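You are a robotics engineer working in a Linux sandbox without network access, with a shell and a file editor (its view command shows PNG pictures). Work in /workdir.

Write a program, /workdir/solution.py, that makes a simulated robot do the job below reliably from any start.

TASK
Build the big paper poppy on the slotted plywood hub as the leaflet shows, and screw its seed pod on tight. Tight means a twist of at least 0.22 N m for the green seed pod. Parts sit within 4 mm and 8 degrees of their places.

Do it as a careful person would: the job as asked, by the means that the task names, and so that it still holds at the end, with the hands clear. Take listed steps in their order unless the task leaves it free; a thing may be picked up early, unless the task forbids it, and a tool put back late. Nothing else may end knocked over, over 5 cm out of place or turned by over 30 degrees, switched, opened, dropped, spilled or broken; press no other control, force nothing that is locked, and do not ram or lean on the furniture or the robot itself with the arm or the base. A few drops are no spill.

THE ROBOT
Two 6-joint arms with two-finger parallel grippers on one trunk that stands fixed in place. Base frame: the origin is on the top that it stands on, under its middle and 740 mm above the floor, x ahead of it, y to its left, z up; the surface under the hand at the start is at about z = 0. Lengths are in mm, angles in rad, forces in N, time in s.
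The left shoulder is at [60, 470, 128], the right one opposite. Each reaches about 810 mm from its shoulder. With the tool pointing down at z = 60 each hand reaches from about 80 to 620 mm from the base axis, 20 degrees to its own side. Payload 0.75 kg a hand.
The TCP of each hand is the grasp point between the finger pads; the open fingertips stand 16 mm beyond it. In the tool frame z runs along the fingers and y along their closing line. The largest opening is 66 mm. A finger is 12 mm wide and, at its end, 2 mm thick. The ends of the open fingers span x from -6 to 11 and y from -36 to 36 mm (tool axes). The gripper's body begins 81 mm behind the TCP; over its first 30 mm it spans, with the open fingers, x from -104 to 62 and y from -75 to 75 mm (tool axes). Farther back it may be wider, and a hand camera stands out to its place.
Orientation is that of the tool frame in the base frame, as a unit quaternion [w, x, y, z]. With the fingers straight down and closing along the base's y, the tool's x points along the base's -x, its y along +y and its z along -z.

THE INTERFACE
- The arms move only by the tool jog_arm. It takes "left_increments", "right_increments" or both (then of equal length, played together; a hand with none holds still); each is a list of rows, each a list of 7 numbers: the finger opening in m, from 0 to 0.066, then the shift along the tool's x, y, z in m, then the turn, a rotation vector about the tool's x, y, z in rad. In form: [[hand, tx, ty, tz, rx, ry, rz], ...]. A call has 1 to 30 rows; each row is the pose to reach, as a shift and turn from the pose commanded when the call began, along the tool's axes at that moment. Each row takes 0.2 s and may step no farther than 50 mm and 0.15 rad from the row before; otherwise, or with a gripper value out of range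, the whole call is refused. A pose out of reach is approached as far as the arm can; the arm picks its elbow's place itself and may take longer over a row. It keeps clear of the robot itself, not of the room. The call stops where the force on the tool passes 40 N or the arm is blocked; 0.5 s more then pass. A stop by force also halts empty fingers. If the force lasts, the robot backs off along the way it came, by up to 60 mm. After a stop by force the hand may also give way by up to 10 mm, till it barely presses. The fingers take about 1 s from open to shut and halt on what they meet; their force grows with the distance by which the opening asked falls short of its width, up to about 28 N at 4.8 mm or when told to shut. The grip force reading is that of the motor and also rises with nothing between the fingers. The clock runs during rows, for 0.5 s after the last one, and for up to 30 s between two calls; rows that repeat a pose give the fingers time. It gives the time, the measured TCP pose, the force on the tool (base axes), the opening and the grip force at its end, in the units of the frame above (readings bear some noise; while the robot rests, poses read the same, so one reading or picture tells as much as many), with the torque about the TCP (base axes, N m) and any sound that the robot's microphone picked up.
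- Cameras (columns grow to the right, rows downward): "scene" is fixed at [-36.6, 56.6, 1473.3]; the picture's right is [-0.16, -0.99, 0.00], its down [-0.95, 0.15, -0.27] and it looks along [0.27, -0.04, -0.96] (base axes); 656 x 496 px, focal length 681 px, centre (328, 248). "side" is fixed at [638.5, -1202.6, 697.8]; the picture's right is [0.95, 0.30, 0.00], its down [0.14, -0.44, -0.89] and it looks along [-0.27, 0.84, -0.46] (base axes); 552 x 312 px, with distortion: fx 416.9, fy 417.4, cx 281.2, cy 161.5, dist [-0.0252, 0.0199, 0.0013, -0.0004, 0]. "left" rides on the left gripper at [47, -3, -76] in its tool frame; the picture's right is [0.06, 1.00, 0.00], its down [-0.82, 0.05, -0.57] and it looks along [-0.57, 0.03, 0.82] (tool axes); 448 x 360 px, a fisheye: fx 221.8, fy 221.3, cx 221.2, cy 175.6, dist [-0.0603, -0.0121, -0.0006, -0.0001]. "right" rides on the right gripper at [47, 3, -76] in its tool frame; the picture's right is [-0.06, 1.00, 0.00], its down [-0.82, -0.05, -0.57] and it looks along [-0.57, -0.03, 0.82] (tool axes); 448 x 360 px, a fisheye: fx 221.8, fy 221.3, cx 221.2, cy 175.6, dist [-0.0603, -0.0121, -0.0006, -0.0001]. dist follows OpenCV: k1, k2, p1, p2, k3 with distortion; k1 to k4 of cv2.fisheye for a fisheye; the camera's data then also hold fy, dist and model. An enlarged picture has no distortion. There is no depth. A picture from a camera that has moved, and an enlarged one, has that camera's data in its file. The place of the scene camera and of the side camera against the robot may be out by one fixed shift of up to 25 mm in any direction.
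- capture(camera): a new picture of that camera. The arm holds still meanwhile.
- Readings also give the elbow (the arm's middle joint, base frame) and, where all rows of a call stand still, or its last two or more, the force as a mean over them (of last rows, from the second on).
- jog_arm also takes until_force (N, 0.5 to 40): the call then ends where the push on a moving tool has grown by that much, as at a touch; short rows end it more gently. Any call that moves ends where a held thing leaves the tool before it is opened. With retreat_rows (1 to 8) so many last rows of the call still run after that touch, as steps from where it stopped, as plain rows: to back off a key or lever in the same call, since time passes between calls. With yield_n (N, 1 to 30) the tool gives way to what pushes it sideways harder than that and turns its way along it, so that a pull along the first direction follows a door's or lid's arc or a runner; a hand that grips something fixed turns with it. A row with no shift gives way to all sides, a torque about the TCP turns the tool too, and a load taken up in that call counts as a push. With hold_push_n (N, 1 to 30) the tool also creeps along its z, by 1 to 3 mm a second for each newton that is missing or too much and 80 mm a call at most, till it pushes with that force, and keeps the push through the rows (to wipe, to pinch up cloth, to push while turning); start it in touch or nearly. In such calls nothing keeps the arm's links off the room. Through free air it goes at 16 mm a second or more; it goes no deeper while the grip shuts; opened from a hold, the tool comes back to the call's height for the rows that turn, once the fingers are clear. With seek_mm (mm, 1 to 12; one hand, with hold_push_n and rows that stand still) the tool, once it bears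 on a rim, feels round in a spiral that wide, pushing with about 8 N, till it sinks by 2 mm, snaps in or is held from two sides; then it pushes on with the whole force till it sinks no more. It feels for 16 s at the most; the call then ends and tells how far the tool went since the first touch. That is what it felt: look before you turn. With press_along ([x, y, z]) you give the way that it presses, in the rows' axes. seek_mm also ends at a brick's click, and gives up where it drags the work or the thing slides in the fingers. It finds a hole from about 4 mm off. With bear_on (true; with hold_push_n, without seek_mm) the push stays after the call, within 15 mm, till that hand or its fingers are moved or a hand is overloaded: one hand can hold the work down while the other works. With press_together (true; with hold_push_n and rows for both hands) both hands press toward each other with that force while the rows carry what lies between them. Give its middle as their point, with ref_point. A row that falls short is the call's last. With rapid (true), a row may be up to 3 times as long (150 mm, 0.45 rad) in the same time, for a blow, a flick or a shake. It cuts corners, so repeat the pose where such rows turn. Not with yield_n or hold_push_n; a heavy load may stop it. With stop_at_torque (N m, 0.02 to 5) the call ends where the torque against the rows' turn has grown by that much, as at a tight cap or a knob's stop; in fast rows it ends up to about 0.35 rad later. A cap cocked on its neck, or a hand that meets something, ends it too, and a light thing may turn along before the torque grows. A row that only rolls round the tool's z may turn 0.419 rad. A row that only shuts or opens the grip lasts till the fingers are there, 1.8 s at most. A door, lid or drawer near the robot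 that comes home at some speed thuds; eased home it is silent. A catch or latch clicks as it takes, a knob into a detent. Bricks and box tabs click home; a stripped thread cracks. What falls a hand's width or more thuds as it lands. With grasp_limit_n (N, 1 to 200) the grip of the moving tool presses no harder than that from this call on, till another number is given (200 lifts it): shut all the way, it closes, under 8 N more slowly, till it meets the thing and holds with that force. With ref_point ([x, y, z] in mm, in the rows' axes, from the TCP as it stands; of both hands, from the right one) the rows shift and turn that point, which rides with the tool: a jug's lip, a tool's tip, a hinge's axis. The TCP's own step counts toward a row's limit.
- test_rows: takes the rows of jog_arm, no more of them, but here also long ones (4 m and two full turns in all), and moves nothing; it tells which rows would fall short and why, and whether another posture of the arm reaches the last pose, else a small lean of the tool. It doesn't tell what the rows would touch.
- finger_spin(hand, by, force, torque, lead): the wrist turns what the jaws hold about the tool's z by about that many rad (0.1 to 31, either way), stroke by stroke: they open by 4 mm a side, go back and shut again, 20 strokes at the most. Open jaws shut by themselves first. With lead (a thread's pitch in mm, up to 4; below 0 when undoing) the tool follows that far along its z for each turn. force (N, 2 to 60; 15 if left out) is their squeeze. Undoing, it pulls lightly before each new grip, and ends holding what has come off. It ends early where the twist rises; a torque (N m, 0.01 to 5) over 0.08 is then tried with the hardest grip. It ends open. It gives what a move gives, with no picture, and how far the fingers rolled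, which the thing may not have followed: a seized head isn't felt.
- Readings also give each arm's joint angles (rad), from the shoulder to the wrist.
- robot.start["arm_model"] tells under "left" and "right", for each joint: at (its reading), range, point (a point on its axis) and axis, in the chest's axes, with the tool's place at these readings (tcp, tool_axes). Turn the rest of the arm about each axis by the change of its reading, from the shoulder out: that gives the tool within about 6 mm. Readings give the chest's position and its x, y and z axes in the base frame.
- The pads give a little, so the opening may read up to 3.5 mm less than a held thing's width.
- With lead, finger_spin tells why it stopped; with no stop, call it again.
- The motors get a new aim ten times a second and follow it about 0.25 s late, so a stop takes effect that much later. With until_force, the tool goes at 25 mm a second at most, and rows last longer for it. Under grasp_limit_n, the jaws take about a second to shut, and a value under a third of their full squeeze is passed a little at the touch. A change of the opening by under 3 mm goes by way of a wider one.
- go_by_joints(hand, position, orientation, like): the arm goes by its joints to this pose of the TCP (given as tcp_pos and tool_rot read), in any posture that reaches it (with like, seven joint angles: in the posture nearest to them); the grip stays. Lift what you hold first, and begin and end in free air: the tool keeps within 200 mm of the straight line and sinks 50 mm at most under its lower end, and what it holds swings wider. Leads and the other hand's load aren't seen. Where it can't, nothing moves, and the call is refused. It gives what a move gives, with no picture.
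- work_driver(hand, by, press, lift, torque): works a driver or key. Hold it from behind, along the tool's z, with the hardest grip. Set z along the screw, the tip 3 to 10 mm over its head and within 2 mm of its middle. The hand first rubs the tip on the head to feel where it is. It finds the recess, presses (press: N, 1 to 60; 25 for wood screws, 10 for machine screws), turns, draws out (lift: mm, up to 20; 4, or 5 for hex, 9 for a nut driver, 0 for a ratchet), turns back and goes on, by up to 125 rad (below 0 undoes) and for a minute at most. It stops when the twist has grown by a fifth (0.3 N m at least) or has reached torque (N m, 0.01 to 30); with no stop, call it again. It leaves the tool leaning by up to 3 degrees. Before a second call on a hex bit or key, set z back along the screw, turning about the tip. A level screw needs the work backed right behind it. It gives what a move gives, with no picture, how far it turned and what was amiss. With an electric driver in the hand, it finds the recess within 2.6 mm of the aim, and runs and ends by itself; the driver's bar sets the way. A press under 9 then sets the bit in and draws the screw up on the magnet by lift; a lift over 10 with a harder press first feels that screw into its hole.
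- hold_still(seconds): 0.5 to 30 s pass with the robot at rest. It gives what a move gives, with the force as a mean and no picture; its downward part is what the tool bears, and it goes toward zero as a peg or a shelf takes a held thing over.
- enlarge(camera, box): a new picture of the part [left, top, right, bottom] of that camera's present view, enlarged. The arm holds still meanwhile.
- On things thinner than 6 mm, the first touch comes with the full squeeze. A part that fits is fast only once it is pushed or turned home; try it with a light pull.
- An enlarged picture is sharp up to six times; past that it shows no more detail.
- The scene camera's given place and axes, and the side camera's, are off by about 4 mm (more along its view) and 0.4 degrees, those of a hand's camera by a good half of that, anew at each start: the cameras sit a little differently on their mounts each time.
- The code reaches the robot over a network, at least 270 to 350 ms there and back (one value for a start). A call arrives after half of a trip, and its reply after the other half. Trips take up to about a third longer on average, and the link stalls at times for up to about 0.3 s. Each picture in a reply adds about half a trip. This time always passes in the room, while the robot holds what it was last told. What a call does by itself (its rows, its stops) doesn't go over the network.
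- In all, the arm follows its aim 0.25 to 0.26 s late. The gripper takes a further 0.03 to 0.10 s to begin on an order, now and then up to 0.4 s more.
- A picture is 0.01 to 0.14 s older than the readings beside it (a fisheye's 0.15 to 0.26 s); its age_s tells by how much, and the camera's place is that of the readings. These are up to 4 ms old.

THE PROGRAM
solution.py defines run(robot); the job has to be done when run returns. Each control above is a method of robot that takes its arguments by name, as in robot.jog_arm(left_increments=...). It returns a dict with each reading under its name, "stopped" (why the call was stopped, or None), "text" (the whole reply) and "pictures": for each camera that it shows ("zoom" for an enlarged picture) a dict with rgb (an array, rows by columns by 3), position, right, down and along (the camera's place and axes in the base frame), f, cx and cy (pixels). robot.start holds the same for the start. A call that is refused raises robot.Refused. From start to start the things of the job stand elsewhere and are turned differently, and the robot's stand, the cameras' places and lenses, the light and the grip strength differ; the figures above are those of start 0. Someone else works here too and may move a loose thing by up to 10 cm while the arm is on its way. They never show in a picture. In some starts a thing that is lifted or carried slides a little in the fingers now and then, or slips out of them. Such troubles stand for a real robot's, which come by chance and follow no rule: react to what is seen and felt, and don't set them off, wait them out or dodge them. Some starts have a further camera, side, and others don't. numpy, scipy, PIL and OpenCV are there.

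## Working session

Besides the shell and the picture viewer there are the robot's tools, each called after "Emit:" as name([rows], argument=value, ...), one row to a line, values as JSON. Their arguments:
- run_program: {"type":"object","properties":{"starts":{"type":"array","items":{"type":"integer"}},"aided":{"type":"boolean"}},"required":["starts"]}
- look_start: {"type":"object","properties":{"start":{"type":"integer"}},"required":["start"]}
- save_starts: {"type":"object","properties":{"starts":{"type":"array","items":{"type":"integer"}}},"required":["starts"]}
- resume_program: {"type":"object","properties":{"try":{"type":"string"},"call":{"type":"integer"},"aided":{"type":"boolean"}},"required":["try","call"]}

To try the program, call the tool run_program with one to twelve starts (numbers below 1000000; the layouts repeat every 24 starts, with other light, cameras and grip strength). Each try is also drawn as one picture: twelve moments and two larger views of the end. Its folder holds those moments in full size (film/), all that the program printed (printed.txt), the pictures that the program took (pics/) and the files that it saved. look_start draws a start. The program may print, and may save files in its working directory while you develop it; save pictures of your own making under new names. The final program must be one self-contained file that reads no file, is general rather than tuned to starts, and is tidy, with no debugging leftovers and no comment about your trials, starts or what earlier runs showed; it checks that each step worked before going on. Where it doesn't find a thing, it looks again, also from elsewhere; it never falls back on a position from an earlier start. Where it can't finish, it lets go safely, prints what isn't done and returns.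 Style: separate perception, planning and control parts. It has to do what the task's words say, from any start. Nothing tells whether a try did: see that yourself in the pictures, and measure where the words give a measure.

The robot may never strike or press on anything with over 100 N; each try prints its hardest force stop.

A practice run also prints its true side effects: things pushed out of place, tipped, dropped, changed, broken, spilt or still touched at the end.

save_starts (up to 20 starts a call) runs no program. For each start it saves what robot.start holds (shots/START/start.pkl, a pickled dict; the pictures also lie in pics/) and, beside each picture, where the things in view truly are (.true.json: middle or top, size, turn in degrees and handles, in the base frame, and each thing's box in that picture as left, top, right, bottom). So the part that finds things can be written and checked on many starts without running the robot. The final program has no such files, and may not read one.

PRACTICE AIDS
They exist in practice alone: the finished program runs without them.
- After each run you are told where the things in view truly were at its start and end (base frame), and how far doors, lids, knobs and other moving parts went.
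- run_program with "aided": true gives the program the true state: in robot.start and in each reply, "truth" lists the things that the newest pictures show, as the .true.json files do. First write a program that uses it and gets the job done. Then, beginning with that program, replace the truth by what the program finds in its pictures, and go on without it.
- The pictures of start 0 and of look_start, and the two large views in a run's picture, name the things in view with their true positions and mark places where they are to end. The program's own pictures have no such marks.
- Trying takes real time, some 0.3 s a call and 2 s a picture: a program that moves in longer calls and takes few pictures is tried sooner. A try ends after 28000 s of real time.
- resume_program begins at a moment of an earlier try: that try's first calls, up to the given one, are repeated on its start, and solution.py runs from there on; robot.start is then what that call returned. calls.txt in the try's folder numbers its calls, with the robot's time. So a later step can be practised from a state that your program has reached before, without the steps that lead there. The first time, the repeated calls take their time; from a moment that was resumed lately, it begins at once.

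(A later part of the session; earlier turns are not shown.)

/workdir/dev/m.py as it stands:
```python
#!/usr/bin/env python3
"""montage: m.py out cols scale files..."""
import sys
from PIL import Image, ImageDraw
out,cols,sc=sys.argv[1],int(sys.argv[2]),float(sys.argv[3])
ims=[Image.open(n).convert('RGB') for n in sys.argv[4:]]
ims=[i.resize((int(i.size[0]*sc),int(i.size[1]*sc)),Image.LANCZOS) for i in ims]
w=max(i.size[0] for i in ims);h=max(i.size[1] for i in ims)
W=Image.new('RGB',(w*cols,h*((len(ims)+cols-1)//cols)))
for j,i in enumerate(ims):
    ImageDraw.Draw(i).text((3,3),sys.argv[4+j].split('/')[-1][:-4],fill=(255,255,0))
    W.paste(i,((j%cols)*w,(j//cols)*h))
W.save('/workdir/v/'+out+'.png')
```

```bash
cd /workdir/dev; cat src/30_planning.py | sed -n 1,330p
```

```text
# ======================================================================================
# Planning: grasps, free room, routes, the site of the flower and the next move
# ======================================================================================

# A grasp is the tool's pose in a part's frame, with the fingers' opening before and on the part.
Grasp = namedtuple("Grasp", "cost tool opening width fits")
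# A move takes a part to a goal pose: a place on the hub or, with place None, a spot on or over the table.
# Its action is to "fit" or "adopt" the part there, or else to "shift", "push", "turn" or "tip" it.
Move = namedtuple("Move", "cost side part grasp goal place action")

HOVER, TIPPED = 40.0, 80 * DEG
LAST_RESORT = 4.0  # grasps that cost this much are weighed only where no cheaper one will do
PARKED = {"left": np.array([1.8, -0.42, 2.08, 0, 1.48, 0]), "right": np.array([-1.8, -0.42, 2.08, 0, 1.48, 0])}
WORKROOM = np.array([800.0, 865.0])  # how far ahead and to each side a hand may go; walls may stand beyond
HAND_CORNERS = np.concatenate([block(*box) for box in HAND_BOXES])


def pinch(height, lean, yaw=0.0):
    """The tool's pose with the pads centred at some height on a part's axis."""
    return frame(rot_z(yaw) @ rot_y(-lean) @ DOWN, (0, 0, height)) @ shift(-PAD_X, 0, -12)


def petal_grasps():
    """By the peg's head. With the blade away from the camera the peg's foot is in view, as fitting needs.

    Reversed and canted grasps only serve to carry a petal to a better spot.
    """
    plain = [Grasp(((lean - 12) / 25) ** 2, pinch(26, lean * DEG), 30, 15, True) for lean in range(-12, 61, 8)]
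    reverse = [Grasp(0.5 + ((lean - 20) / 30) ** 2, pinch(26, -lean * DEG, np.pi), 30, 15, False)
               for lean in range(-4, 61, 16)]
    canted = [Grasp(LAST_RESORT + abs(cant) / 20 + abs(lean - 24) / 40, shift(z=27) @ frame(rot_x(cant * DEG)) @ tool, 32, 17, False)
              for cant in (20, -20, 35, -35) for lean in (4, 20, 36, 52)
              for tool in (pinch(0, lean * DEG), pinch(0, -lean * DEG, np.pi))]
    return plain + reverse + canted


def petal_pushes(blade, pose):
    """Yields the ways to push a lying petal: the fingers' opening, the tool's poses to choose from, and the motion.

    The shut fingertips beside its blade swing it round its peg; the open fingers astride its neck draw it along.
    """
    peg, ahead = shift(*pose[:2, 3]), rot_z(bearing(carry(pose, blade.middle) - pose[:3, 3]))

    def tools(edge, turns):
        tips = (*edge[:2], max(edge[2] - 11, 7.0))
        return [frame(ahead @ turn @ DOWN, tips) @ shift(-PAD_X, 0, -FINGER_TIP) for turn in turns]

    for sign in (1, -1):
        beside = carry(pose, blade.side(0.62) * (1, sign, 1)) + ahead @ (-10, 9 * sign, 0)
        turns = [rot_y(lean * DEG) @ rot_z(yaw * DEG) for lean in (0, 15, -15) for yaw in range(0, 360, 60)]
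        for angle in (30, 45, 65):
            yield 0.0, tools(beside, turns), peg @ frame(rot_z(-sign * angle * DEG)) @ inverse(peg)
    neck = blade.side(np.linspace(0, 1, 40))
    neck = carry(pose, neck[np.abs(neck[:, 1] - 28).argmin()] * (1, 0, 1)) - 8 * ahead[:, 0]
    turns = [rot_y(lean * DEG) @ rot_z(yaw * DEG) for lean in (0, 8, -8, 16, -16, 24, -30) for yaw in (0, 180)]
    for length in (40, 65):
        yield WIDE_OPEN, tools(neck, turns), shift(*length * ahead[:, 0])


def round_grasps(height, opening, width, cost=0.0):
    return [Grasp(cost + (lean / 22) ** 2, pinch(height + abs(lean) / 12, lean * DEG, yaw * DEG), opening, width, True)
            for lean in (0, -10, 10, -20, 20, -30) for yaw in range(0, 360, 20)]


def turning_grasps(height, opening, width, spacing):
    """From all round a part's closing line, for when it lies on its side or upside down."""
    return [Grasp(0.0, pinch(height, lean * DEG, yaw * DEG), opening, width, False)
            for lean in range(30, 331, 6) for yaw in range(0, 360, spacing)]


def grasps_for(part):
    if not overturned(part.kind, part.pose):
        return GRASPS[part.kind]
    tools = ((part.pose @ grasp.tool, grasp) for grasp in TURNING_GRASPS[part.kind])
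    return [grasp._replace(cost=3 * abs(tool[2, 1])) for tool, grasp in tools if tool[2, 2] < -0.5 and abs(tool[2, 1]) < 0.5]


GRASPS = {kind: sorted(grasps, key=lambda grasp: grasp.cost) for kind, grasps in {
    "large": petal_grasps(), "small": petal_grasps(), "ring": round_grasps(7.5, WIDE_OPEN, 54),
    "pod": round_grasps(13, 50, 32), "hub": round_grasps(30, 40, 23) + round_grasps(48, 24, 7, 1.0)}.items()}

TURNING_GRASPS = {"large": turning_grasps(9, 30, 15, 180), "small": turning_grasps(9, 30, 15, 180),
                  "ring": turning_grasps(3, WIDE_OPEN, 55, 20), "pod": turning_grasps(15, 50, 33, 20)}

CLOUDS = {**{kind: np.r_[blade.surface(), block((*-PEG_HALF, 0), (*PEG_HALF, PEG_HEIGHT), 7)] for kind, blade in BLADES.items()},
          "ring": np.r_[drum(RING_RADIUS + 1, 0, RING_TOP, 36), circle(15, RING_TOP, 12)],
          "pod": np.r_[drum(POD_RADIUS, 0, POD_TOP), circle(POD_RADIUS, 15)]}
DISC_CLOUD = np.concatenate([circle(HUB_RADIUS, 0, 60)] + [circle(r, HUB_TOP, int(r)) for r in (68, 58, 48, 38, 28, 18)])
POST_CLOUD = np.concatenate([circle(BOSS_RADIUS, z) for z in (26, 32, BOSS_TOP)] + [circle(STUD_RADIUS, z, 8) for z in (46, 53, STUD_TOP)])
ROBOT_CLOUD = np.concatenate(
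    [circle(POLE_FOOT if z < 55 else 40 if z < 125 else POLE_RADIUS, z, 30 if z < 125 else 12) for z in range(0, 560, 13)]
    + [circle(radius, z, int(radius / 2)) + (60, y, 0) for y in (470, -470)
       for radius, z in [(ARM_FOOT, 0), (ARM_FOOT, 15), (90, 15)] + [(62, z) for z in range(30, 180, 15)]])


def flower_cloud(fitted, post=True):
    parts = [carry(pose, CLOUDS[kind]) for kind, pose in map(RESTING.get, fitted)]
    return np.concatenate([DISC_CLOUD] + [POST_CLOUD] * post + parts)


def fixture_cloud(world):
    clouds = [ROBOT_CLOUD]
    for board in world.boards:
        clouds.append(carry(board.pose, block((*np.negative(board.half), BOARD_TOP), (*board.half, BOARD_TOP), 9)))
        clouds += [socket + block((-SOCKET_HALF, -SOCKET_HALF, 7), (SOCKET_HALF, SOCKET_HALF, SOCKET_TOP - BOARD_TOP), 9) @ board.pose[:3, :3].T
                   for socket in board.sockets()]
    if world.leaflet is not None:
        face = block((0, -LEAFLET_HALF, 0), (0, LEAFLET_HALF, LEAFLET_HEIGHT), 12)
        clouds.append(carry(world.leaflet, face + np.outer(face[:, 2] * np.tan(LEAFLET_LEAN) - 5, (1, 0, 0))))
    return np.concatenate(clouds)


def plan_gap(points, others, most=80.0):
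    """The gap between two clouds as seen from above."""
    return min(cKDTree(others[:, :2]).query(points[:, :2], distance_upper_bound=most)[0].min(), most)


@lru_cache(maxsize=None)
def hand_shape(width, opening):
    """The centres and half sizes of boxes round one side of the hand, and the margin that each needs."""
    levels = np.array([FINGER_TIP, 12, 8, 3, -3, -11, -20, -30, -42, -72])
    shares = np.minimum((FINGER_TIP - levels) / 58, 1)
    fingers = [((-2 - 22 * upper, width / 2 + 5 * lower, top), (8.4 + 15.6 * upper, opening / 2 + 2 + 27 * upper, bottom))
               for bottom, top, lower, upper in zip(levels, levels[1:], shares, shares[1:])]
    boxes = np.r_[fingers, HAND_BOXES]
    return boxes.mean(1), (boxes[:, 1] - boxes[:, 0]) / 2, np.r_[1 + 3 * shares[1:], np.full(len(HAND_BOXES), 10.0)]


class Space:
    """Obstacles as points, besides the table and the walls."""

    def __init__(self, *clouds):
        self.points = np.concatenate(clouds)
        self.tree = cKDTree(self.points)

    def room_for(self, points, most=40.0):
        return min(self.tree.query(points, distance_upper_bound=most)[0].min(), most)

    def room(self, kinematics, angles, tool, width, opening, most=40.0):
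        """How many mm the hand and the forearm have to spare."""
        _, elbow, wrist = kinematics.joints_at(angles)
        corners = carry(tool, HAND_CORNERS)
        room = min(self.room_for(np.linspace(elbow, wrist, 8), most + 45) - 45,
                   corners[:, 2].min() - 12, (WORKROOM - np.abs(corners[:, :2])).min())
        local = (self.points - tool[:3, 3]) @ tool[:3, :3]
        local[:, 1] = np.abs(local[:, 1])
        local = local[(local < np.add((63, 76, FINGER_TIP), most)).all(1) & (local[:, 0] > -124 - most)]
        if len(local):
            centres, halves, margins = hand_shape(round(width), round(opening))
            outside = np.maximum(np.abs(local[:, None] - centres) - halves, 0)
            room = min(room, (np.sqrt(np.square(outside).sum(-1).min(0)) - margins).min())
        return room


class Planner:
    """Decides what to do next and how to get there, from what is known of the world."""

    DARING = (0.0, 3.0, 7.0)  # how many mm of the margins round the hand may be given up, where need be

    def __init__(self, rig, world):
        self.rig, self.world = rig, world
        self.site, self.daring = None, self.DARING[0]
        self.failures, self.shifts = Counter(), Counter()  # what has gone wrong, and how often each kind was put down

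    # ---- room and reach

    def cloud(self, part):
        return flower_cloud(self.world.fitted) if part.kind == "hub" else CLOUDS[part.kind]

    def space(self, *absent, extra=()):
        parts = [part for part in [self.world.hub] + self.world.loose if part is not None and part not in absent]
        return Space(fixture_cloud(self.world), *(carry(part.pose, self.cloud(part)) for part in parts), *extra)

    def strain(self, side, space, tools, width=WIDE_OPEN, opening=WIDE_OPEN):
        """A cost for how hard pressed an arm is at some poses; infinite where it can't take them."""
        kinematics = self.rig.arms[side]
        postures = [self.rig.angles_for(side, tool) for tool in tools]
        slack = min(map(kinematics.slack, postures))
        if slack < 0.04 or any(kinematics.was_refused(angles, self.daring) for angles in postures):
            return np.inf
        foot_room = min(kinematics.foot_room(angles, opening) for angles in postures)
        if foot_room < 12 - 2 * self.daring:
            return np.inf
        room = min(space.room(kinematics, angles, tool, width, opening, 8.0) for angles, tool in zip(postures, tools))
        if room < -self.daring:
            return np.inf
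        return max(0.35 - slack, 0) * 2 + max(6 - room, 0) / 10 + max(30 - foot_room, 0) / 10

    def strain_at(self, side, space, tool, grasp):
        return self.strain(side, space, (tool, shift(z=HOVER / 2) @ tool, shift(z=HOVER) @ tool), grasp.width, grasp.opening)

    def viewpoint(self, side, point, reach, roll=0.0, lean=0.0):
        """Joint readings for a clear look at a point, as near as may be to a roll and an outward lean."""
        space, kinematics = self.space(), self.rig.arms[side]
        outward = rot_z(bearing(point - kinematics.shoulder))
        choices = itertools.product(np.arange(-0.3, 1.2, 0.1), np.arange(-2.8, 2.9, 0.4), (0, 40, 100, 200))
        for leaning, rolled, farther in sorted(choices, key=lambda c: abs(c[0] - lean) + 0.3 * abs(c[1] - roll) + c[2] / 200):
            tool = frame(outward @ rot_y(-leaning) @ rot_z(-rolled) @ DOWN, point) @ shift(-10, 0, -reach - farther)
            angles = self.rig.angles_for(side, tool)
            if (kinematics.slack(angles) > 0.08 and kinematics.foot_room(angles, WIDE_OPEN) > 30 and not kinematics.was_refused(angles)
                    and space.room(kinematics, angles, tool, WIDE_OPEN, WIDE_OPEN) > 25):
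                return angles
        return None

    def off_foot(self, side, tool, opening):
        """The readings for a pose, which is moved outward if it is too near to the arm's foot for that opening."""
        kinematics = self.rig.arms[side]
        outward = kinematics.outward(tool[:3, 3])
        for step in range(0, 60, 4):
            angles = self.rig.angles_for(side, shift(*step * outward) @ tool)
            if kinematics.foot_room(angles, opening) > 16:
                break
        return angles

    # ---- routes

    def raised(self, side, angles, height, farthest):
        """The posture with the tool lifted to some height and drawn in toward the shoulder."""
        kinematics, tool = self.rig.arms[side], self.rig.tool(side, angles)
        tool[2, 3] = max(tool[2, 3], height)
        outward = np.array([np.cos(angles[0]), np.sin(angles[0]), 0])
        tool[:3, 3] -= outward * max((tool[:3, 3] - kinematics.shoulder) @ outward - farthest, 0)
        for _ in range(20):
            lifted = self.rig.angles_for(side, tool)
            if lifted[2] - kinematics.crank > 0.2:
                break
            tool[:3, 3] -= 8 * outward
        lifted[5] = angles[5] + wrap(lifted[5] - angles[5])
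        return np.clip(lifted, kinematics.low + 0.03, kinematics.high - 0.03)

    def route(self, side, start, goal, width, opening, load=None, grip=None):
        """Joint readings to pass through; load is the part in the hand and grip its pose in the tool's axes."""
        space, kinematics = self.space(load), self.rig.arms[side]
        carried = None if load is None else carry(grip, self.cloud(load)[::3])

        def room(angles):
            tool = self.rig.tool(side, angles)
            spare = min(space.room(kinematics, angles, tool, width, opening, 25.0), tool[2, 3] - 30)
            if carried is None:
                return spare
            points = carry(tool, carried)
            return min(spare, space.room_for(points, 25.0), points[:, 2].min())

        def tightest(points, enough):
            least = np.inf
            for first, second in zip(points, points[1:]):
                for angles in np.linspace(first, second, int((np.abs(second - first) * (30, 30, 25, 12, 12, 8)).max()) + 2):
                    least = min(least, room(angles))
                    if least < enough:
                        return least
            return least

        wanted, best = min(22, room(start) - 1.5, room(goal) - 1.5), (-np.inf, None)
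        for farthest, height in itertools.product((900, 380, 240), (0, 100, 130, 170, 220, 280)):
            points = [start, self.raised(side, start, height, 900), self.raised(side, start, height, farthest),
                      self.raised(side, goal, height, farthest), self.raised(side, goal, height, 900), goal]
            least = tightest(points, best[0])
            if least > best[0]:
                best = (least, points)
            if least >= wanted:
                break
        return [second for first, second in zip(best[1], best[1][1:]) if np.abs(second - first).max() > 1e-3] or [goal]

    # ---- moves

    def picks(self, part, space, grasps=None):
        """Yields the (cost, side, grasp) triples by which a part can be taken."""
        sides = [side for side in SIDES if np.linalg.norm(part.pose[:3, 3] - self.rig.arms[side].shoulder) < 790]
        found = False
        for grasp, side in itertools.product(grasps or grasps_for(part), sides):
            if found and grasp.cost >= LAST_RESORT:
                return
            strain = self.strain_at(side, space, part.pose @ grasp.tool, grasp)
            if np.isfinite(strain):
                found = found or grasp.cost < LAST_RESORT
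                yield grasp.cost + strain + 0.4 * self.failures[side, id(grasp.tool)], side, grasp

    def way_out(self, part):
        """The sideways shift with which a part is best begun to be lifted, to keep it off its neighbours."""
        others = [carry(other.pose, self.cloud(other)) for other in [self.world.hub] + self.world.loose if other is not part]
        space, points = Space(ROBOT_CLOUD, *others), carry(part.pose, self.cloud(part))
        return max([np.zeros(3)] + list(circle(9, 0, 8)) * (not stands(part.kind, part.pose)),
                   key=lambda aside: min(space.room_for(points + aside + height * UP, 9.0) for height in (3, 10, 20)))

    def touching_flower(self):
        """The loose parts that lie in, on or under the flower."""
        flower = carry(self.world.hub.pose, flower_cloud(self.world.fitted))
        return [part for part in self.world.loose if plan_gap(carry(part.pose, CLOUDS[part.kind]), flower) < 3]

    def fallen(self):
        """The loose parts that rest on the flower alone, and would go along with it."""
        return [part for part in self.touching_flower() if carry(part.pose, CLOUDS[part.kind])[:, 2].min() > SOCKET_TOP - 10]

    def picks_now(self, part):
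        """All ways to take a part as things stand, the cheapest first."""
        own = flower_cloud(self.world.fitted, post=False) if part.kind == "hub" else CLOUDS[part.kind]
        beyond_grip = own[np.hypot(own[:, 0], own[:, 1]) > (16 if part.kind in (*BLADES, "hub") else 40)]
        return sorted(self.picks(part, self.space(part, extra=[carry(part.pose, beyond_grip)])), key=lambda entry: entry[0])

    def cheapest(self, part, picks, goals, space, limit=np.inf):
        """The best move out of some picks and some (cost, pose, place) goals, if one costs less than limit."""
        best = None
        for pick_cost, side, grasp in picks:
            for goal_cost, goal, place in goals:
                cost = pick_cost + goal_cost
                if cost < limit - 0.05 and (grasp.fits or place is None):
                    cost += self.strain_at(side, space, goal @ grasp.tool, grasp)
                    if cost < limit:
                        best, limit = Move(cost, side, part, grasp, goal, place, "shift" if place is None else "fit"), cost
        return best

    def fitting_goals(self, kind, hub):
        turns = [np.eye(4)] if kind in BLADES else headings((0, 0, 0), 360, 30)
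        return [(0.3 * self.failures[place], hub @ PLACES[place][1] @ turn, place)
                for place in self.world.open_places(kind) for turn in turns]

    def fitting(self, part, picks):
        """The best move that takes a part straight to a place where it covers no other."""
        goals = self.fitting_goals(part.kind, self.world.hub.pose)
        others = [carry(other.pose, CLOUDS[other.kind]) for other in self.world.loose if other is not part]
        if others and part.kind in BLADES:
            gaps = [plan_gap(carry(goal, CLOUDS[part.kind]), np.concatenate(others)) for _, goal, _ in goals]
            goals = [(cost + 8 / gap, goal, place) for (cost, goal, place), gap in zip(goals, gaps) if gap > 6]
        return self.cheapest(part, picks, goals, self.space(part))

    def adopting(self, part):
        """The move that takes over a part which has dropped into its place."""
        place, grasp, space = self.world.place_of(part), GRASPS[part.kind][0], self.space(part)
```

```bash
cd /workdir/dev; cat src/30_planning.py | sed -n 330,600p; ls /workdir/runs/042_start49/ | head -60
```

```text
        place, grasp, space = self.world.place_of(part), GRASPS[part.kind][0], self.space(part)
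        goals = [goal for _, goal, other in self.fitting_goals(part.kind, self.world.hub.pose) if other == place]
        moves = [Move(self.strain_at(side, space, goal @ grasp.tool, grasp), side, part, grasp, goal, place, "adopt")
                 for side in SIDES for goal in goals]
        return min(moves, key=lambda move: (move.cost, np.linalg.norm(move.goal[:3, 3] - self.rig.arms[move.side].shoulder)))

    def free_ground(self, points):
        """How far points are from anything that isn't bare table or a loose part."""
        depth = cv2.distanceTransform(self.world.ground.astype(np.uint8), cv2.DIST_L2, 3) * World.PITCH
        cells = np.rint((points[..., :2] - World.LOW) / World.PITCH).astype(int)
        inside = ((cells >= 0) & (cells < depth.shape[::-1])).all(-1)
        return np.where(inside, depth[cells[..., 1] * inside, cells[..., 0] * inside], 0)

    def flower_before(self, kind, site):
        """The cloud of the flower as it will stand when the last part of some kind has its turn."""
        return carry(site, flower_cloud(self.world.fitted if kind == "large" else self.world.fitted | set(range(8))))

    def spots(self, part):
        """(cost, pose) pairs at which a part can lie clear of everything and of the flower to be, the best first."""
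        if part.kind in BLADES:
            turns = [BLADES[part.kind].lying(yaw) for yaw in np.arange(0, 360, 20) * DEG]
            turns = [shift(*-carry(turn, BLADES[part.kind].middle / 2)[:2]) @ turn for turn in turns]
        else:
            turns = [np.eye(4)]
        grid = block((0, -640, 0), (560, 640, 0), 20)
        flower = carry(self.site, np.r_[flower_cloud(range(8)), flower_cloud(range(8)) * 1.06])
        taken = cKDTree(self.space(part, extra=[flower]).points[:, :2])
        grid = grid[(self.free_ground(grid) > 30) & (taken.query(grid[:, :2])[0] > 40)]
        found = []
        for turn in turns:
            points = grid[:, None] + carry(turn, CLOUDS[part.kind][::5])
            gaps = np.minimum(taken.query(points[..., :2], distance_upper_bound=45)[0], self.free_ground(points) + 5).min(1)
            found += [((45 - min(gap, 45)) / 30 + np.linalg.norm(spot - self.site[:3, 3]) / 1500, shift(*spot) @ turn)
                      for gap, spot in zip(gaps, grid) if gap > 17]
        return sorted(found, key=lambda entry: entry[0])

    def setting_aside(self, part, picks, must_help=False):
        """A move to a spot on the table; if may be, to one from which the part can be fitted straight away."""
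        if not picks:
            return None
        now, then = self.space(part), self.space(part, self.world.hub, extra=[self.flower_before(part.kind, self.site)])
        at_site = self.space(part, self.world.hub)
        fitters = [(cost, side, grasp) for side in SIDES for grasp in GRASPS[part.kind][:24] if grasp.fits
                   for cost in [min(self.strain_at(side, at_site, goal @ grasp.tool, grasp) + grasp.cost
                                    for _, goal, _ in self.fitting_goals(part.kind, self.site)[::1 if part.kind in BLADES else 3])]
                   if np.isfinite(cost)]
        fitters.sort(key=lambda entry: entry[0])
        best, limit = None, np.inf
        for cost, spot in self.spots(part):
            if cost + picks[0][0] > limit - 0.3:
                break
            near = [side for side in SIDES if np.linalg.norm(spot[:3, 3] - self.rig.arms[side].shoulder) < 720]
            onward = self.cheapest(part, [entry for entry in fitters if entry[1] in near], [(0, spot, None)], then, limit - cost)
            if onward or not must_help:
                goals = [(cost + (onward.cost if onward else 4), spot, None)]
                move = self.cheapest(part, [entry for entry in picks[:30] if entry[1] in near], goals, now, limit)
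                best, limit = (move, move.cost) if move else (best, limit)
        return best

    def righting(self, part, picks):
        """A move that turns an overturned part back: the hand leans one way to take it and the other way to let go.

        Petals and ring are let go tipped, and drop the right way up; a pod on its head goes by way of its side.
        """
        tips = (-90, -20, -10, 0, 10, 20, 90) if part.kind == "pod" else range(-64, 65, 8)
        cloud, choices = CLOUDS[part.kind], []
        for pick, tip in itertools.product(picks, tips):
            spin = wrap(bearing(pick[2].tool[:, 1]) - np.pi / 2, np.pi)
            pose = frame(rot_y(rest_pitch(part.kind) + tip * DEG) @ rot_z(-spin))
            points, hand = carry(pose, cloud), carry(pose @ pick[2].tool, HAND_CORNERS)
            drop = max(points[:, 2].min() + 18 - hand[:, 2].min(), 0)
            if drop < (5 if part.kind == "pod" else 45):
                pose = shift(*-points.mean(0)[:2], drop - points[:, 2].min()) @ pose
                choices.append(((tip / 40) ** 2 + drop / 25, pick, pose))
        spots, turns = self.spots(part), [np.eye(4)] if part.kind in BLADES else headings((0, 0, 0), 360, 30)
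        spots = [(cost + max(250 - self.world.edge_gap(spot[:2, 3]), 0) / 60, spot) for cost, spot in spots]
        spots = [(cost, frame(rot_z(heading(spot)), (*carry(spot, cloud.mean(0))[:2], 0)) @ turn)
                 for cost, spot in sorted(spots, key=lambda entry: entry[0])[::1 + len(spots) * len(turns) // 400] for turn in turns]
        space, best, limit = self.space(part), None, np.inf
        for cost, pick, pose in sorted(choices, key=lambda choice: choice[0] + choice[1][0])[:60]:
            move = self.cheapest(part, [pick], [(cost + spot_cost, spot @ pose, None) for spot_cost, spot in spots], space, limit - 0.2)
            best, limit = (move._replace(action="turn"), move.cost) if move else (best, limit)
        return best

    def pushing(self, part, space=None):
        """A move that pushes a petal which can't be gripped to where it can, if need be by way of a second push."""
        first = space is None
        if first and (part.kind not in BLADES or stands(part.kind, part.pose) or self.picks_now(part)):
            return None
        space, blade, points = space or self.space(part), BLADES[part.kind], carry(part.pose, CLOUDS[part.kind])
        taken, with_it, moves = cKDTree(space.points[:, :2]), Space(space.points, points), []

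        def overlap(motion):
            return np.mean(taken.query(carry(motion, points)[:, :2])[0] < 7)

        for opening, tools, motion in petal_pushes(blade, part.pose):
            goal = motion @ part.pose
            middle = carry(goal, blade.middle)
            if overlap(motion) > overlap(np.eye(4)) + 0.03 or not self.free_ground(middle):
                continue
            grasps = [Grasp(index / 40, inverse(part.pose) @ tool, opening, opening, False) for index, tool in enumerate(tools)]
            move = self.cheapest(part, list(self.picks(part, with_it, grasps)), [(20 * overlap(motion), goal, None)], space)
            if move:
                pushed = Part(part.kind, blade.laid(goal, overturned(part.kind, goal)))
                onward = min((cost for cost, _, _ in self.picks(pushed, space)), default=np.inf)
                second = first and np.isinf(onward) and self.pushing(pushed, space)
                moves.append(move._replace(cost=move.cost + (3 + second.cost if second else onward), action="push"))
        return min((move for move in moves if np.isfinite(move.cost)), key=lambda move: move.cost, default=None)

    def tipping(self):
        """A move that holds the flower on edge over a free spot, to shed what has fallen into it."""
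        hub, best, limit = self.world.hub, None, np.inf
        around = self.space(hub, *self.fallen())
        picks = [pick for pick in self.picks_now(hub) or self.picks(hub, around) if pick[2].tool[2, 2] < -0.999]
        swept = np.r_[drum(FLOWER_RADIUS, 20, 60, 60), drum(125, 60, 100, 60)]
        spots = [(cost, carry(spot, BLADES["large"].middle) * (1, 1, 0)) for cost, spot in self.spots(Part("large", np.eye(4)))]
        spots = sorted(((cost + max(250 - self.world.edge_gap(spot[:2]), 0) / 60, spot) for cost, spot in spots[::5]), key=lambda entry: entry[0])
        for pick_cost, side, grasp in (min(own, key=lambda pick: pick[0]) for own in
                                       ([pick for pick in picks if pick[1] == side] for side in SIDES) if own):
            for (cost, spot), turn in itertools.product(spots, (1.4, -1.4)):
                if cost + pick_cost > limit - 0.05:
                    break
                way = rot_z(bearing(self.rig.arms[side].outward(spot)) + turn)
                middle = spot + 80 * way[:, 0] + (FLOWER_RADIUS + 25) * UP
                tools = [frame(way @ rot_y(-tip) @ DOWN, middle) for tip in (0, TIPPED / 2, TIPPED)]
                cost += pick_cost + self.strain(side, around, tools, grasp.width, grasp.width)
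                goals = [tool @ inverse(grasp.tool) for tool in tools]
                if cost < limit and all(around.room_for(carry(goal, swept)) > 20 for goal in goals):
                    best, limit = Move(cost, side, hub, grasp, goals[-1], None, "tip"), cost
        return best

    # ---- the flower's site

    def in_the_way(self, site):
        """The loose parts that a flower at some site would cover or shut in before their turn."""
        least, hardest = (9, 3.0) if site is self.world.hub.pose else (16, 2.0)

        def hindered(part):
            flower = self.flower_before(part.kind, site)
            gap = plan_gap(carry(part.pose, CLOUDS[part.kind]), flower)
            if gap < least or gap >= 80:
                return gap < least
            space = self.space(part, self.world.hub, extra=[flower, flower + (0, 0, 8)])
            return not any(cost < hardest for cost, _, _ in self.picks(part, space))
        return list(filter(hindered, self.world.loose))

    def builders(self, site):
        """For each kind still to be fitted, the arms that could fit it anywhere on a hub at this site.

        A new site needs some reach to spare, as the hub won't come to stand exactly on it.
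        """
        space, spare = Space(fixture_cloud(self.world)), 0 if site is self.world.hub.pose else 8

        def can_fit(side, kind):
            farther, grasp = shift(*spare * self.rig.arms[side].outward(site[:3, 3])) @ site, GRASPS[kind][0]
            strains = (self.strain_at(side, space, goal @ grasp.tool, grasp) for _, goal, _ in self.fitting_goals(kind, farther))
            return (all if kind in BLADES else any)(map(np.isfinite, strains))
        kinds = {PLACES[place][0] for place in self.world.open_places()}
        return {kind: [side for side in SIDES if can_fit(side, kind)] for kind in kinds}

    def choose_site(self):
        """Where to build: the fewest extra moves, with room and reach to spare. Gives the hub's move too."""
        world, hub = self.world, self.world.hub
        ways = {part: self.picks_now(part) for part in world.loose}
        pickers = {part: {side for _, side, grasp in ways[part] if grasp.fits and grasp.cost < 1} for part in world.loose}
        shut_in = [part for part in world.loose if not ways[part] and any(self.picks(part, self.space(part, hub)))]
        fixtures = Space(fixture_cloud(world))
        uprights = Space(fixtures.points[fixtures.points[:, 2] > SOCKET_TOP + 2])
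        whole, picks = flower_cloud(range(8))[::3], None

        def relays(able):
            return sum(1.6 for part in world.loose if not pickers[part] & set(able(part.kind)))

        candidates = [(-1.2 - 0.3 * len(world.fitted) - 1.5 * self.shifts["hub"], hub.pose)]
        if self.site is not None and distance(self.site, hub.pose) > 25:
            candidates.append((-0.3, self.site))
        grid = block((140, -330, 0), (500, 330, 0), 19)
        grid = grid[(self.free_ground(grid) > HUB_RADIUS + 10) & (fixtures.tree.query(grid + 10 * UP)[0] > HUB_RADIUS + 15)]
        candidates += [(0.0, frame(rot_z(heading(hub.pose)), spot)) for spot in grid]
        estimates = []
        for cost, pose in candidates:
            spans = {side: np.linalg.norm((pose[:3, 3] - self.rig.arms[side].shoulder)[:2]) for side in SIDES}
            within = [side for side in SIDES if 280 < spans[side] < 590]
            if within and np.linalg.norm(pose[:2, 3]) > POLE_FOOT + FLOWER_RADIUS + (14 if pose is hub.pose else 24):
                cost += max(0, max(spans[side] for side in within) - 545) / 80
                near = sum(np.linalg.norm(carry(part.pose, CLOUDS[part.kind].mean(0))[:2] - pose[:2, 3]) < 165
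                           for part in world.loose if part.kind != "large")
                estimates.append((cost + relays(lambda kind: within) + near, cost, pose))
        best = (np.inf, None, None)
        for estimate, base, pose in sorted(estimates, key=lambda entry: entry[0]):
            if estimate > best[0] - 0.1:
                break
            for turn in (0,) if pose is hub.pose or pose is self.site else (0, 15, -15, 30, -30, 45):
                site = pose @ frame(rot_z(turn * DEG)) if turn else pose
                if not turn and pose is not hub.pose and distance(pose, hub.pose) < 25:
                    continue
                room = min(2.5 * fixtures.room_for(carry(site, whole)), uprights.room_for(carry(site, whole), 45.0))
                cost = base + abs(turn) / 300 + (45 - room) / 20
                if room < (6 if pose is hub.pose else 22) or cost + estimate - base - 1.5 > best[0]:
                    continue
                able = self.builders(site)
                cost += relays(able.get) if all(able.values()) else np.inf
                if cost < best[0]:
                    cost += sum(12 if part in shut_in else 1 for part in self.in_the_way(site))
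                if cost < best[0]:
                    picks = self.picks_now(hub) if picks is None and pose is not hub.pose else picks
                    move = None if pose is hub.pose else self.cheapest(hub, picks, [(0, site, None)], fixtures)
                    if move or pose is hub.pose:
                        best = (cost, site, move)
        return best[1:]

    def next_move(self):
        """The next thing to do, with the widest margins that leave a way on; None if there is none."""
        for self.daring in self.DARING:
            move = self.best_move()
            if move:
                return move
        return None

    def rescue(self, part):
        """A move that takes a fallen part out of the flower, until that has failed too often."""
        picks = self.picks_now(part) * (self.failures[part] < 2)
        if overturned(part.kind, part.pose):
            return self.righting(part, picks)
        return (part in self.world.due() and self.fitting(part, picks)) or self.setting_aside(part, picks)

    def best_move(self):
        world, fallen = self.world, self.fallen()
        if fallen or not world.due():
            self.site = world.hub.pose
            move = next(filter(None, map(self.rescue, fallen)), None)
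            return move or (self.tipping() if not fallen or self.daring == self.DARING[-1] else None)
        self.site, hub_move = self.choose_site()
        if self.site is None:
            return None
        by_nearness = sorted(world.loose, key=lambda part: distance(part.pose, self.site))
        due = [part for part in by_nearness if part in world.due()]
        blockers = self.in_the_way(self.site)
        attempts = itertools.chain(
            (self.righting(part, self.picks_now(part)) for part in by_nearness if overturned(part.kind, part.pose)),
            (self.setting_aside(part, self.picks_now(part)) for part in by_nearness if part in blockers and (hub_move or part not in due)),
            [hub_move] if hub_move else (self.fitting(part, self.picks_now(part)) for part in sorted(due, key=lambda part: self.failures[part])),
            (self.setting_aside(part, self.picks_now(part), True) for part in due),
            map(self.pushing, due))
        return next(filter(None, attempts), None)

    @staticmethod
    def as_held(move, grip):
        """The one pick that stands for how a part has come to sit in the hand; grip is its pose in the tool's axes."""
        tool = inverse(grip)
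        lowest_tip = carry(tool, finger_hull(move.grasp.width, 1)[:4])[:, 2].min()
        fits = move.grasp.fits and (move.part.kind not in BLADES or lowest_tip > HUB_TOP - SLOT_FLOOR + 0.5)
        return [(0.0, move.side, move.grasp._replace(tool=tool, fits=fits))]

    def onward(self, move, grip):
        """The move planned anew for a held part, or None if it can't be made."""
        if move.place is not None:
            return self.fitting(move.part, self.as_held(move, grip))
        return self.cheapest(move.part, self.as_held(move, grip), [(0, move.goal, None)], self.space(move.part))

    def giving_up(self, move, grip):
        """A move that puts a held part down on the table, for a fresh start."""
        aside = move.part.kind != "hub" and self.setting_aside(move.part, self.as_held(move, grip))
        return aside or move._replace(place=None, goal=move.part.pose)
calls.txt
f001_sight_flower.jpg
f002_sight_fitted.jpg
f004_sight_petal.jpg
f005_sight_petal.jpg
f006_sight_petal.jpg
f007_sight_petal.jpg
f008_sight_petal.jpg
f010_sight_petal.jpg
f011_sight_petal.jpg
f012_sight_petal.jpg
f013_sight_petal.jpg
f014_sight_petal.jpg
f016_sight_petal.jpg
f017_sight_petal.jpg
f018_sight_petal.jpg
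f019_sight_petal.jpg
f020_sight_petal.jpg
f022_sight_petal.jpg
f023_sight_petal.jpg
f024_sight_petal.jpg
f025_sight_petal.jpg
f026_sight_petal.jpg
f028_sight_petal.jpg
f029_sight_petal.jpg
f030_sight_petal.jpg
f031_sight_petal.jpg
f032_sight_petal.jpg
f034_sight_petal.jpg
f035_sight_petal.jpg
f036_sight_petal.jpg
f037_sight_petal.jpg
f038_sight_petal.jpg
f039_sight_flower.jpg
f040_sight_flower.jpg
f042_sight_petal.jpg
f043_sight_petal.jpg
f044_sight_petal.jpg
f045_sight_petal.jpg
f046_sight_petal.jpg
f047_pick_up.jpg
f048_held.jpg
f049_held.jpg
f050_sight_flower.jpg
f051_sight_flower.jpg
f052_sight_flower.jpg
f053_sight_flower.jpg
f054_sight_flower.jpg
f055_sight_fitted.jpg
f057_sight_round.jpg
f058_pick_up.jpg
f060_sight_round.jpg
f061_held.jpg
f062_sight_flower.jpg
f063_sight_flower.jpg
f064_sight_flower.jpg
f065_sight_flower.jpg
f066_sight_flower.jpg
f067_sight_fitted.jpg
f069_sight_round.jpg
```

```bash
cd /workdir/dev; R=/workdir/runs/042_start49; grep "f00[12]_" $R/log.txt | cut -c1-200; python3 m.py a 2 1 $R/f001_sight_flower.jpg $R/f002_sight_fitted.jpg $R/s01.png $R/s11.png
```

```text
1910     f001_sight_flower sh0.91/232 [368.1 -65.2 0.8 | yaw 40.9 tilt 0.3] d (-0.0 0.3 -0.1 deg, -0.65 0.40 -0.56 mm)
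1910     f002_sight_fitted sh0.68/26 [395.4 -67.2 0.7 | yaw -4.5 tilt 6.8] d (-0.7 3.1 -0.4 deg, -0.38 -0.01 -4.16 mm)
```

View /workdir/v/a.png

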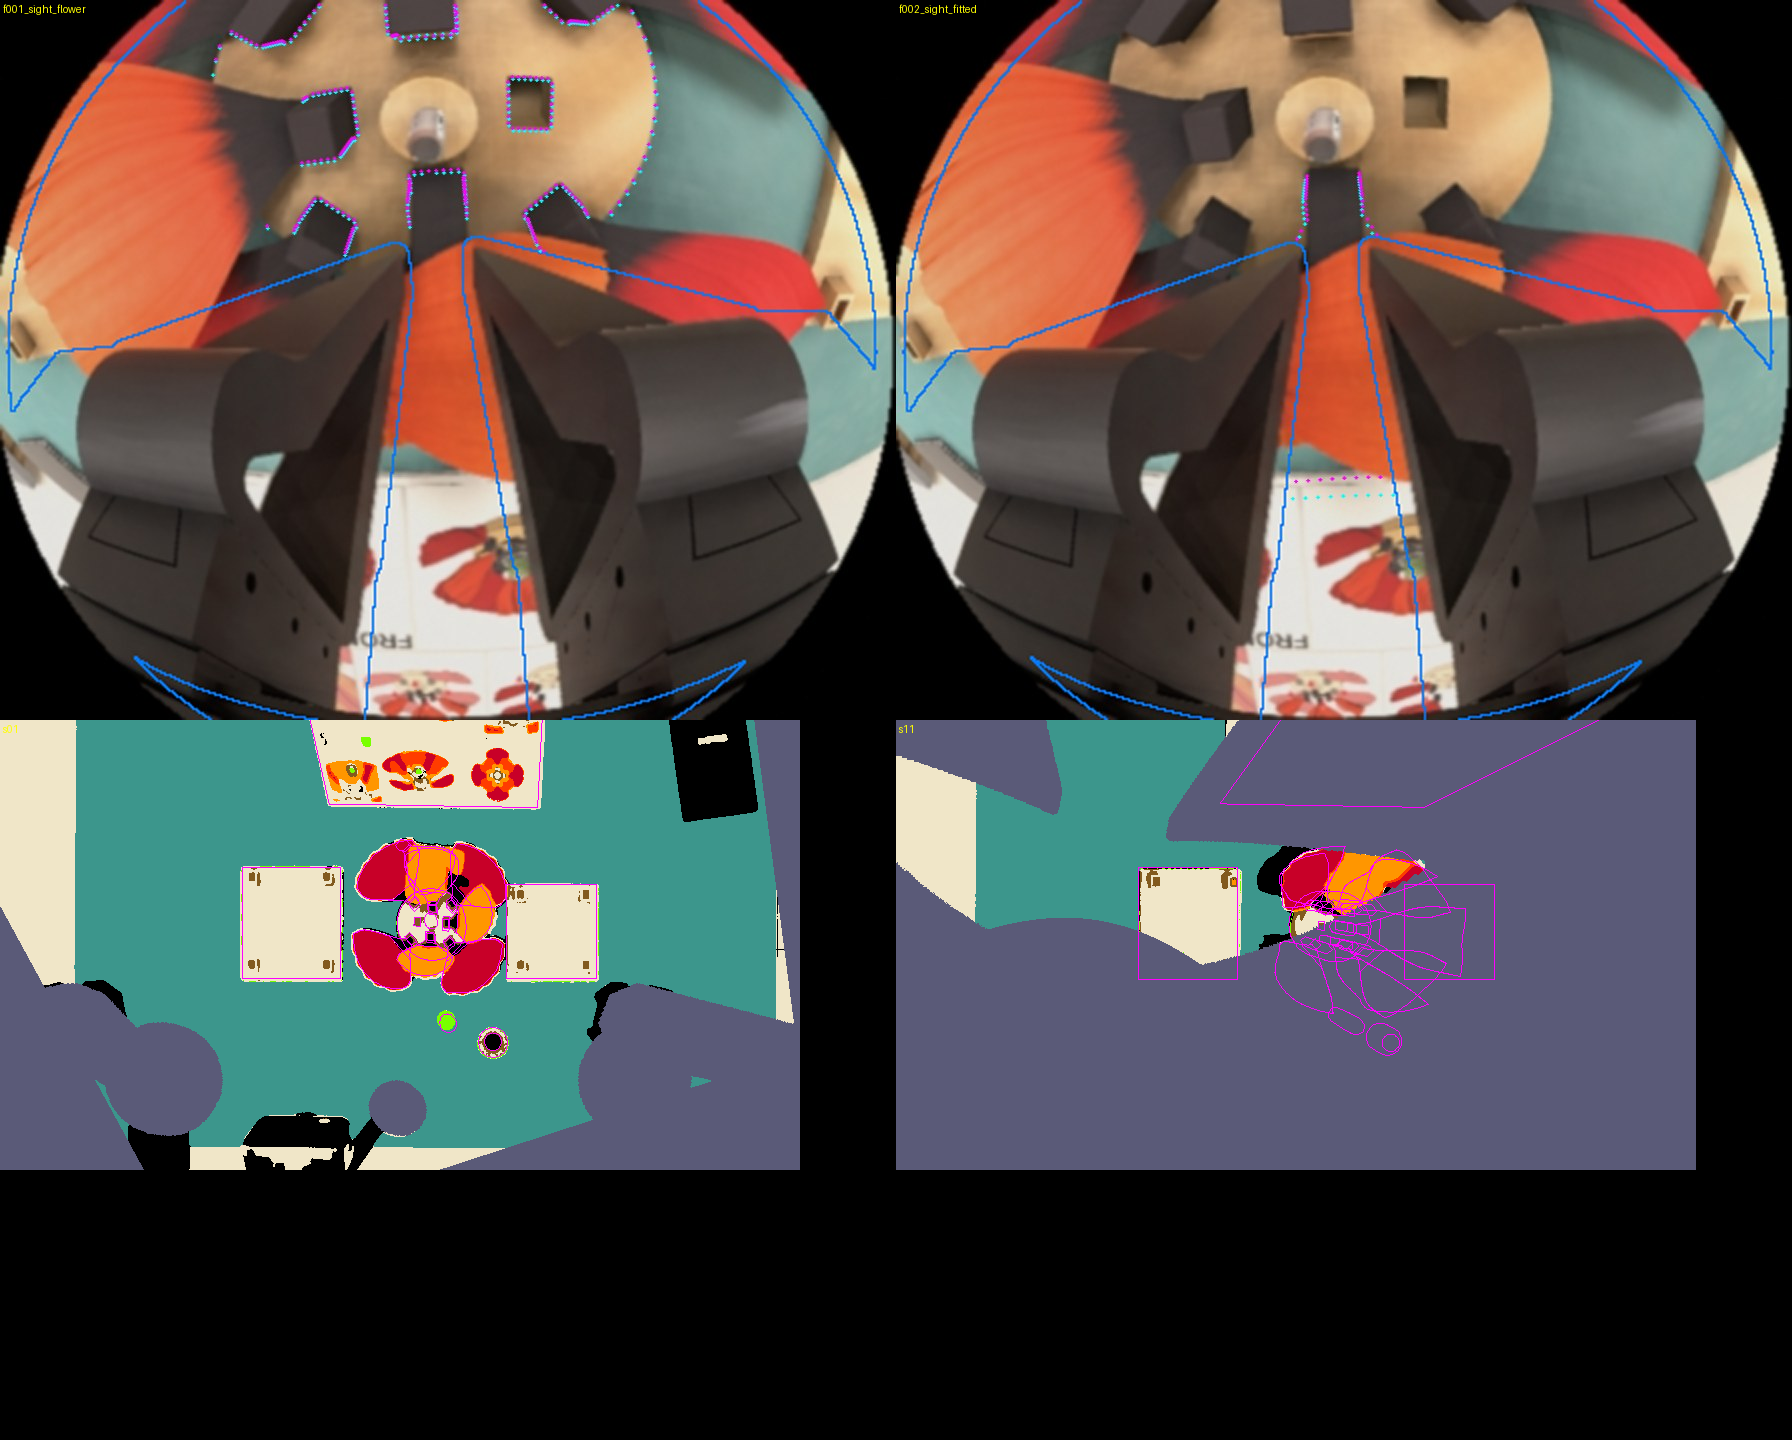

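```bash
cd /workdir/dev; cat lib.py; cat src/26_rig.py; sed -n '/^class Eyes/,$p' src/40_control.py; grep -n "def fitted_outline" -A32 src/20_vision.py; sed -n '/^def align/,/^def /p' src/20_vision.py
```

```text
import glob
for _f in sorted(glob.glob('/workdir/dev/src/*.py'))+['/workdir/dev/dbg.py']:
    exec(compile(open(_f).read(),_f,'exec'))
import json
def restore(path):
    class Up(pickle.Unpickler):
        def persistent_load(s,n): return globals()[n]
    r=Up(open(path,'rb')).load()
    for w in r:
        w=getattr(w,'world',w)
        if isinstance(w,World) and not hasattr(w,'table'): w.table=w.LOW+w.PITCH*cv2.convexHull(cv2.findNonZero(w.ground.astype(np.uint8)))[:,0]
    return r
def load_pic(path):
    p=json.load(open(path[:-4]+'.json'));p['rgb']=np.array(Image.open(path).convert('RGB'));return p


class Rig:
    """What the readings leave out: each joint's zero error and each camera's error on its mount."""

    JOINT_DOUBT = np.array([1.5, 1.0, 1.0, 3.0, 2.0, 4.0]) * DEG
    MOUNT_DOUBT = np.array([0.25 * DEG] * 3 + [2.2, 2.2, 4.0])
    SIGHT_DOUBT = np.array([0.15 * DEG] * 3 + [0.4] * 3)

    def __init__(self, start):
        chest = np.array(start["chest position"], float)
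        self.arms = {side: Kinematics(start["arm_model"][side], chest) for side in SIDES}
        tools = {side: self.arms[side].forward(six_angles(start["arm_model"][side]["at"], side)) for side in SIDES}
        self.mounts = {side: inverse(tools[side]) @ camera_pose(start["pictures"][side]) for side in SIDES}
        self.joint_errors = {side: np.zeros(6) for side in SIDES}
        self.mount_errors = {side: np.zeros(6) for side in SIDES}
        self.scene_shift = np.zeros(3)
        self.gains = {camera: white_balance(picture) for camera, picture in start["pictures"].items()}
        self.sightings, self.fingertips = [], {}
        for side in SIDES:
            self.sight_fingertips(side, start["pictures"][side], start[side + "_opening"])

    def sight_fingertips(self, side, picture, opening):
        """Find a camera's error on its mount from where the fingertips are in its picture."""
        view = View(picture, self.mounts[side], self.gains[side])
        fit = align(view, fingertip_outline(opening), np.eye(4), [0.2 * DEG] * 3 + [4, 3, 5], (8, 6, 4, 3, 2, 1, 0.5, 0.5))
        if fit.share > 0.8:
            self.fingertips[side] = inverse(view.pose) @ fit.pose
            self.mount_errors[side] = difference(self.mounts[side], inverse(self.fingertips[side]))

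    def read_angles(self, side, reply):
        """An arm's joint readings, trimmed by the reading of the TCP, which is the finer one."""
        angles, forward = six_angles(reply[side + "_joint angles"], side), self.arms[side].forward
        here = forward(angles)[:3, 3]
        rates = np.array([forward(angles + step)[:3, 3] - here for step in np.eye(6) / 1000]).T * 1000
        return angles + rates.T @ np.linalg.solve(rates @ rates.T + 150 ** 2 * np.eye(3), reply[side + "_tcp_pos"] - here)

    def tool(self, side, angles):
        """Where the tool truly is when the joints read these angles."""
        return self.arms[side].forward(angles + self.joint_errors[side])

    def angles_for(self, side, pose):
        """What the joints read when the tool is truly at this pose."""
        return self.arms[side].backward(pose) - self.joint_errors[side]

    def mount(self, side):
        return self.mounts[side] @ nudge(self.mount_errors[side])

    def view(self, camera, picture):
        if camera not in SIDES:
            return View(picture, shift(*self.scene_shift) @ camera_pose(picture), self.gains[camera])
        angles = self.arms[camera].backward(camera_pose(picture) @ inverse(self.mounts[camera]))
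        return View(picture, self.tool(camera, angles) @ self.mount(camera), self.gains[camera], angles, self.tool(camera, angles))

    def add_sighting(self, side, view, fit):
        doubt = np.sqrt(4 * np.diag(np.linalg.inv(fit.firmness)) + self.SIGHT_DOUBT ** 2)
        self.sightings.append((side, view.angles, inverse(view.pose) @ fit.pose, doubt))

    def calibrate(self, hub):
        """Fit the errors so that all sightings show one hub that lies flat on the table.

        Gives its pose, and the worst misfit as a multiple of what is to be expected.
        """
        def adopt(values):
            for side, block_of_values in zip(SIDES, values[:24].reshape(2, 12)):
                self.joint_errors[side] = block_of_values[:6] * self.JOINT_DOUBT
                self.mount_errors[side] = block_of_values[6:] * self.MOUNT_DOUBT
            return frame(rot_z(heading(hub) + values[26] * DEG), (*(hub[:2, 3] + values[24:26]), 0))

        def misfit(values):
            pose = adopt(values)
            return np.concatenate([values[:24], values[24:] / 50] + [
                difference(pose, self.tool(side, angles) @ self.mount(side) @ seen) / doubt
                for side, angles, seen, doubt in self.sightings] + [
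                carry(self.mount(side) @ seen, (PAD_X, 0, FINGER_TIP)) / 0.7 - np.divide((PAD_X, 0, FINGER_TIP), 0.7)
                for side, seen in self.fingertips.items()])
        result = least_squares(misfit, np.zeros(27), loss="soft_l1", f_scale=2.5, max_nfev=30)
        return adopt(result.x), np.abs(result.fun).max()


def six_angles(readings, side):
    """The angles of an arm's six moving joints; the left arm mirrors the right one."""
    angles = np.delete(np.array(readings, float), 2)
    return angles * (-1, 1, 1, -1, 1, -1) if side == "left" else angles
class Eyes:
    """Takes pictures and turns them into views."""

    def __init__(self, robot, rig):
        self.robot, self.rig = robot, rig

    def whole(self, camera):
        return self.rig.view(camera, self.robot.capture(camera=camera)["pictures"][camera])

    def close_up(self, camera, point, radius, tool=None):
        """A view of the ball of that radius round a point, enlarged if that shows more."""
        lens = self.rig.view(camera, self.robot.start["pictures"][camera])
        if tool is not None:
            lens.pose = tool @ self.rig.mount(camera)
        half = radius * lens.scale(point)
        if half < 0.45 * lens.size.min():
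            middle = np.clip(lens.project(point), half, lens.size - half)
            zoom = self.robot.enlarge(camera=camera, box=np.r_[middle - half, middle + half].round(1).tolist())["pictures"]["zoom"]
            if zoom["f"] > lens.focal[0]:
                return self.rig.view(camera, zoom)
        return self.whole(camera)

    def from_hand(self, arm, point=None, radius=None):
        """A view from an arm's camera, enlarged round a point if one is given, with the fingers marked off."""
        view = self.whole(arm.side) if point is None else self.close_up(arm.side, point, radius, arm.pose)
        for sign in (1, -1):
            view.cover(carry(view.tool, finger_hull(arm.gap, sign)[:8]), margin=1.2)
            carriage = block((-24, arm.gap / 2 + 5, -72), (24, arm.gap / 2 + 45, -42), 12) * (1, sign, 1)
            view.cover(carry(view.tool, carriage), margin=0.5)
        return view
210:def fitted_outline(place, fitted):
211-    """What shows of a part in its place on the flower, in the part's own frame."""
212-    kind, pose = RESTING[place]
213-
214-    def outline(eye):
215-        mark = placed(pose, resting_outline(kind, pose)(eye))
216-        return placed(inverse(pose), unhidden(carry(pose, eye), mark, fitted, place))
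217-    return outline
218-
219-
220-def ring_outline(eye):
221-    if eye[2] < 0:
222-        return joined([circle_marks(RING_HOLE, 0.0, LIGHT, 0.1, 32, hole=True), circle_marks(RING_RADIUS, 0.0, DARK, 0.4, 120)])
223-
224-    def near_side(points, outward):
225-        return (unit((eye - points) * (1, 1, 0)) * outward).sum(1) * np.linalg.norm(eye[:2]) > 0.2 * eye[2]
226-    return joined([circle_marks(RING_HOLE, RING_TOP, LIGHT, 0.1, 32, hole=True),
227-                   circle_marks(RING_CORE, RING_TOP, LIGHT, 0.15, 64),
228-                   circle_marks(RING_RADIUS, 0.0, DARK, 0.2, 90, keep=near_side)])
229-
230-
231-def pod_outline(eye):
232-    collar, body = silhouette(eye, POD_PROFILE[:2]), silhouette(eye, POD_PROFILE[2:])
233-    return joined([marks(edge, unit(np.roll(edge, -1, 0) - np.roll(edge, 1, 0)), unit(edge.mean(0) - edge), GREEN, 0.25,
234-                         ~inside_polygon(seen_from(eye, edge), seen_from(eye, other)))
235-                   for edge, other in ((collar, body), (body, collar))])
236-
237-
238-def fingertip_outline(opening):
239-    front, back, outer, inner = np.array([(8.4, 0, 16), (-1.9, 0, 16), (12.0, 10, -4), (-8.7, 1.8, -4)]) + (0, opening / 2, 0)
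240-    parts = [marks((first + np.outer(np.linspace(0.12, 0.9, count), last - first)) * flip,
241-                   unit(last - first) * flip, np.multiply(inward, flip), DARK, 0.15)
242-             for first, last, count, inward in ((front, outer, 12, (-1, 0, -0.3)), (front, back, 4, (0, 1, -0.3)),
def align(view, outline, pose, doubt, reaches, anchor=None):
    """Pull an outline onto a picture's edges.

    doubt gives how far the true pose may lie from anchor: three turns and three shifts in the part's
    own axes, or the matrix that weighs them.
    """
    anchor = pose if anchor is None else anchor
    prior = np.diag(1 / np.square(doubt)) if np.ndim(doubt) == 1 else doubt
    for reach in reaches:
        edges = edges_near(view, pose, outline, reach)
        if edges is None:
            return Fit(pose, 0.0, 0, prior)
        offset, spread, found, rates, scale = edges
        loose = np.hypot(spread, max(reach - reaches[-1], 0) * scale / 3)
        drift, step = difference(anchor, pose), np.zeros(6)
        for softness in (3.0, 2.0, 1.5, 1.5):
            weight = found / (1 + ((offset - rates @ step) / (softness * loose)) ** 2) ** 2 / loose ** 2
            firmness = rates.T @ (rates * weight[:, None]) + prior
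            step = np.linalg.solve(firmness, rates.T @ (weight * offset) - prior @ drift)
        pose = pose @ nudge(step)
    agrees = found & (np.abs(offset - rates @ step) < 2.2 * spread)
    return Fit(pose, float(agrees.mean()), int(agrees.sum()), firmness)
```

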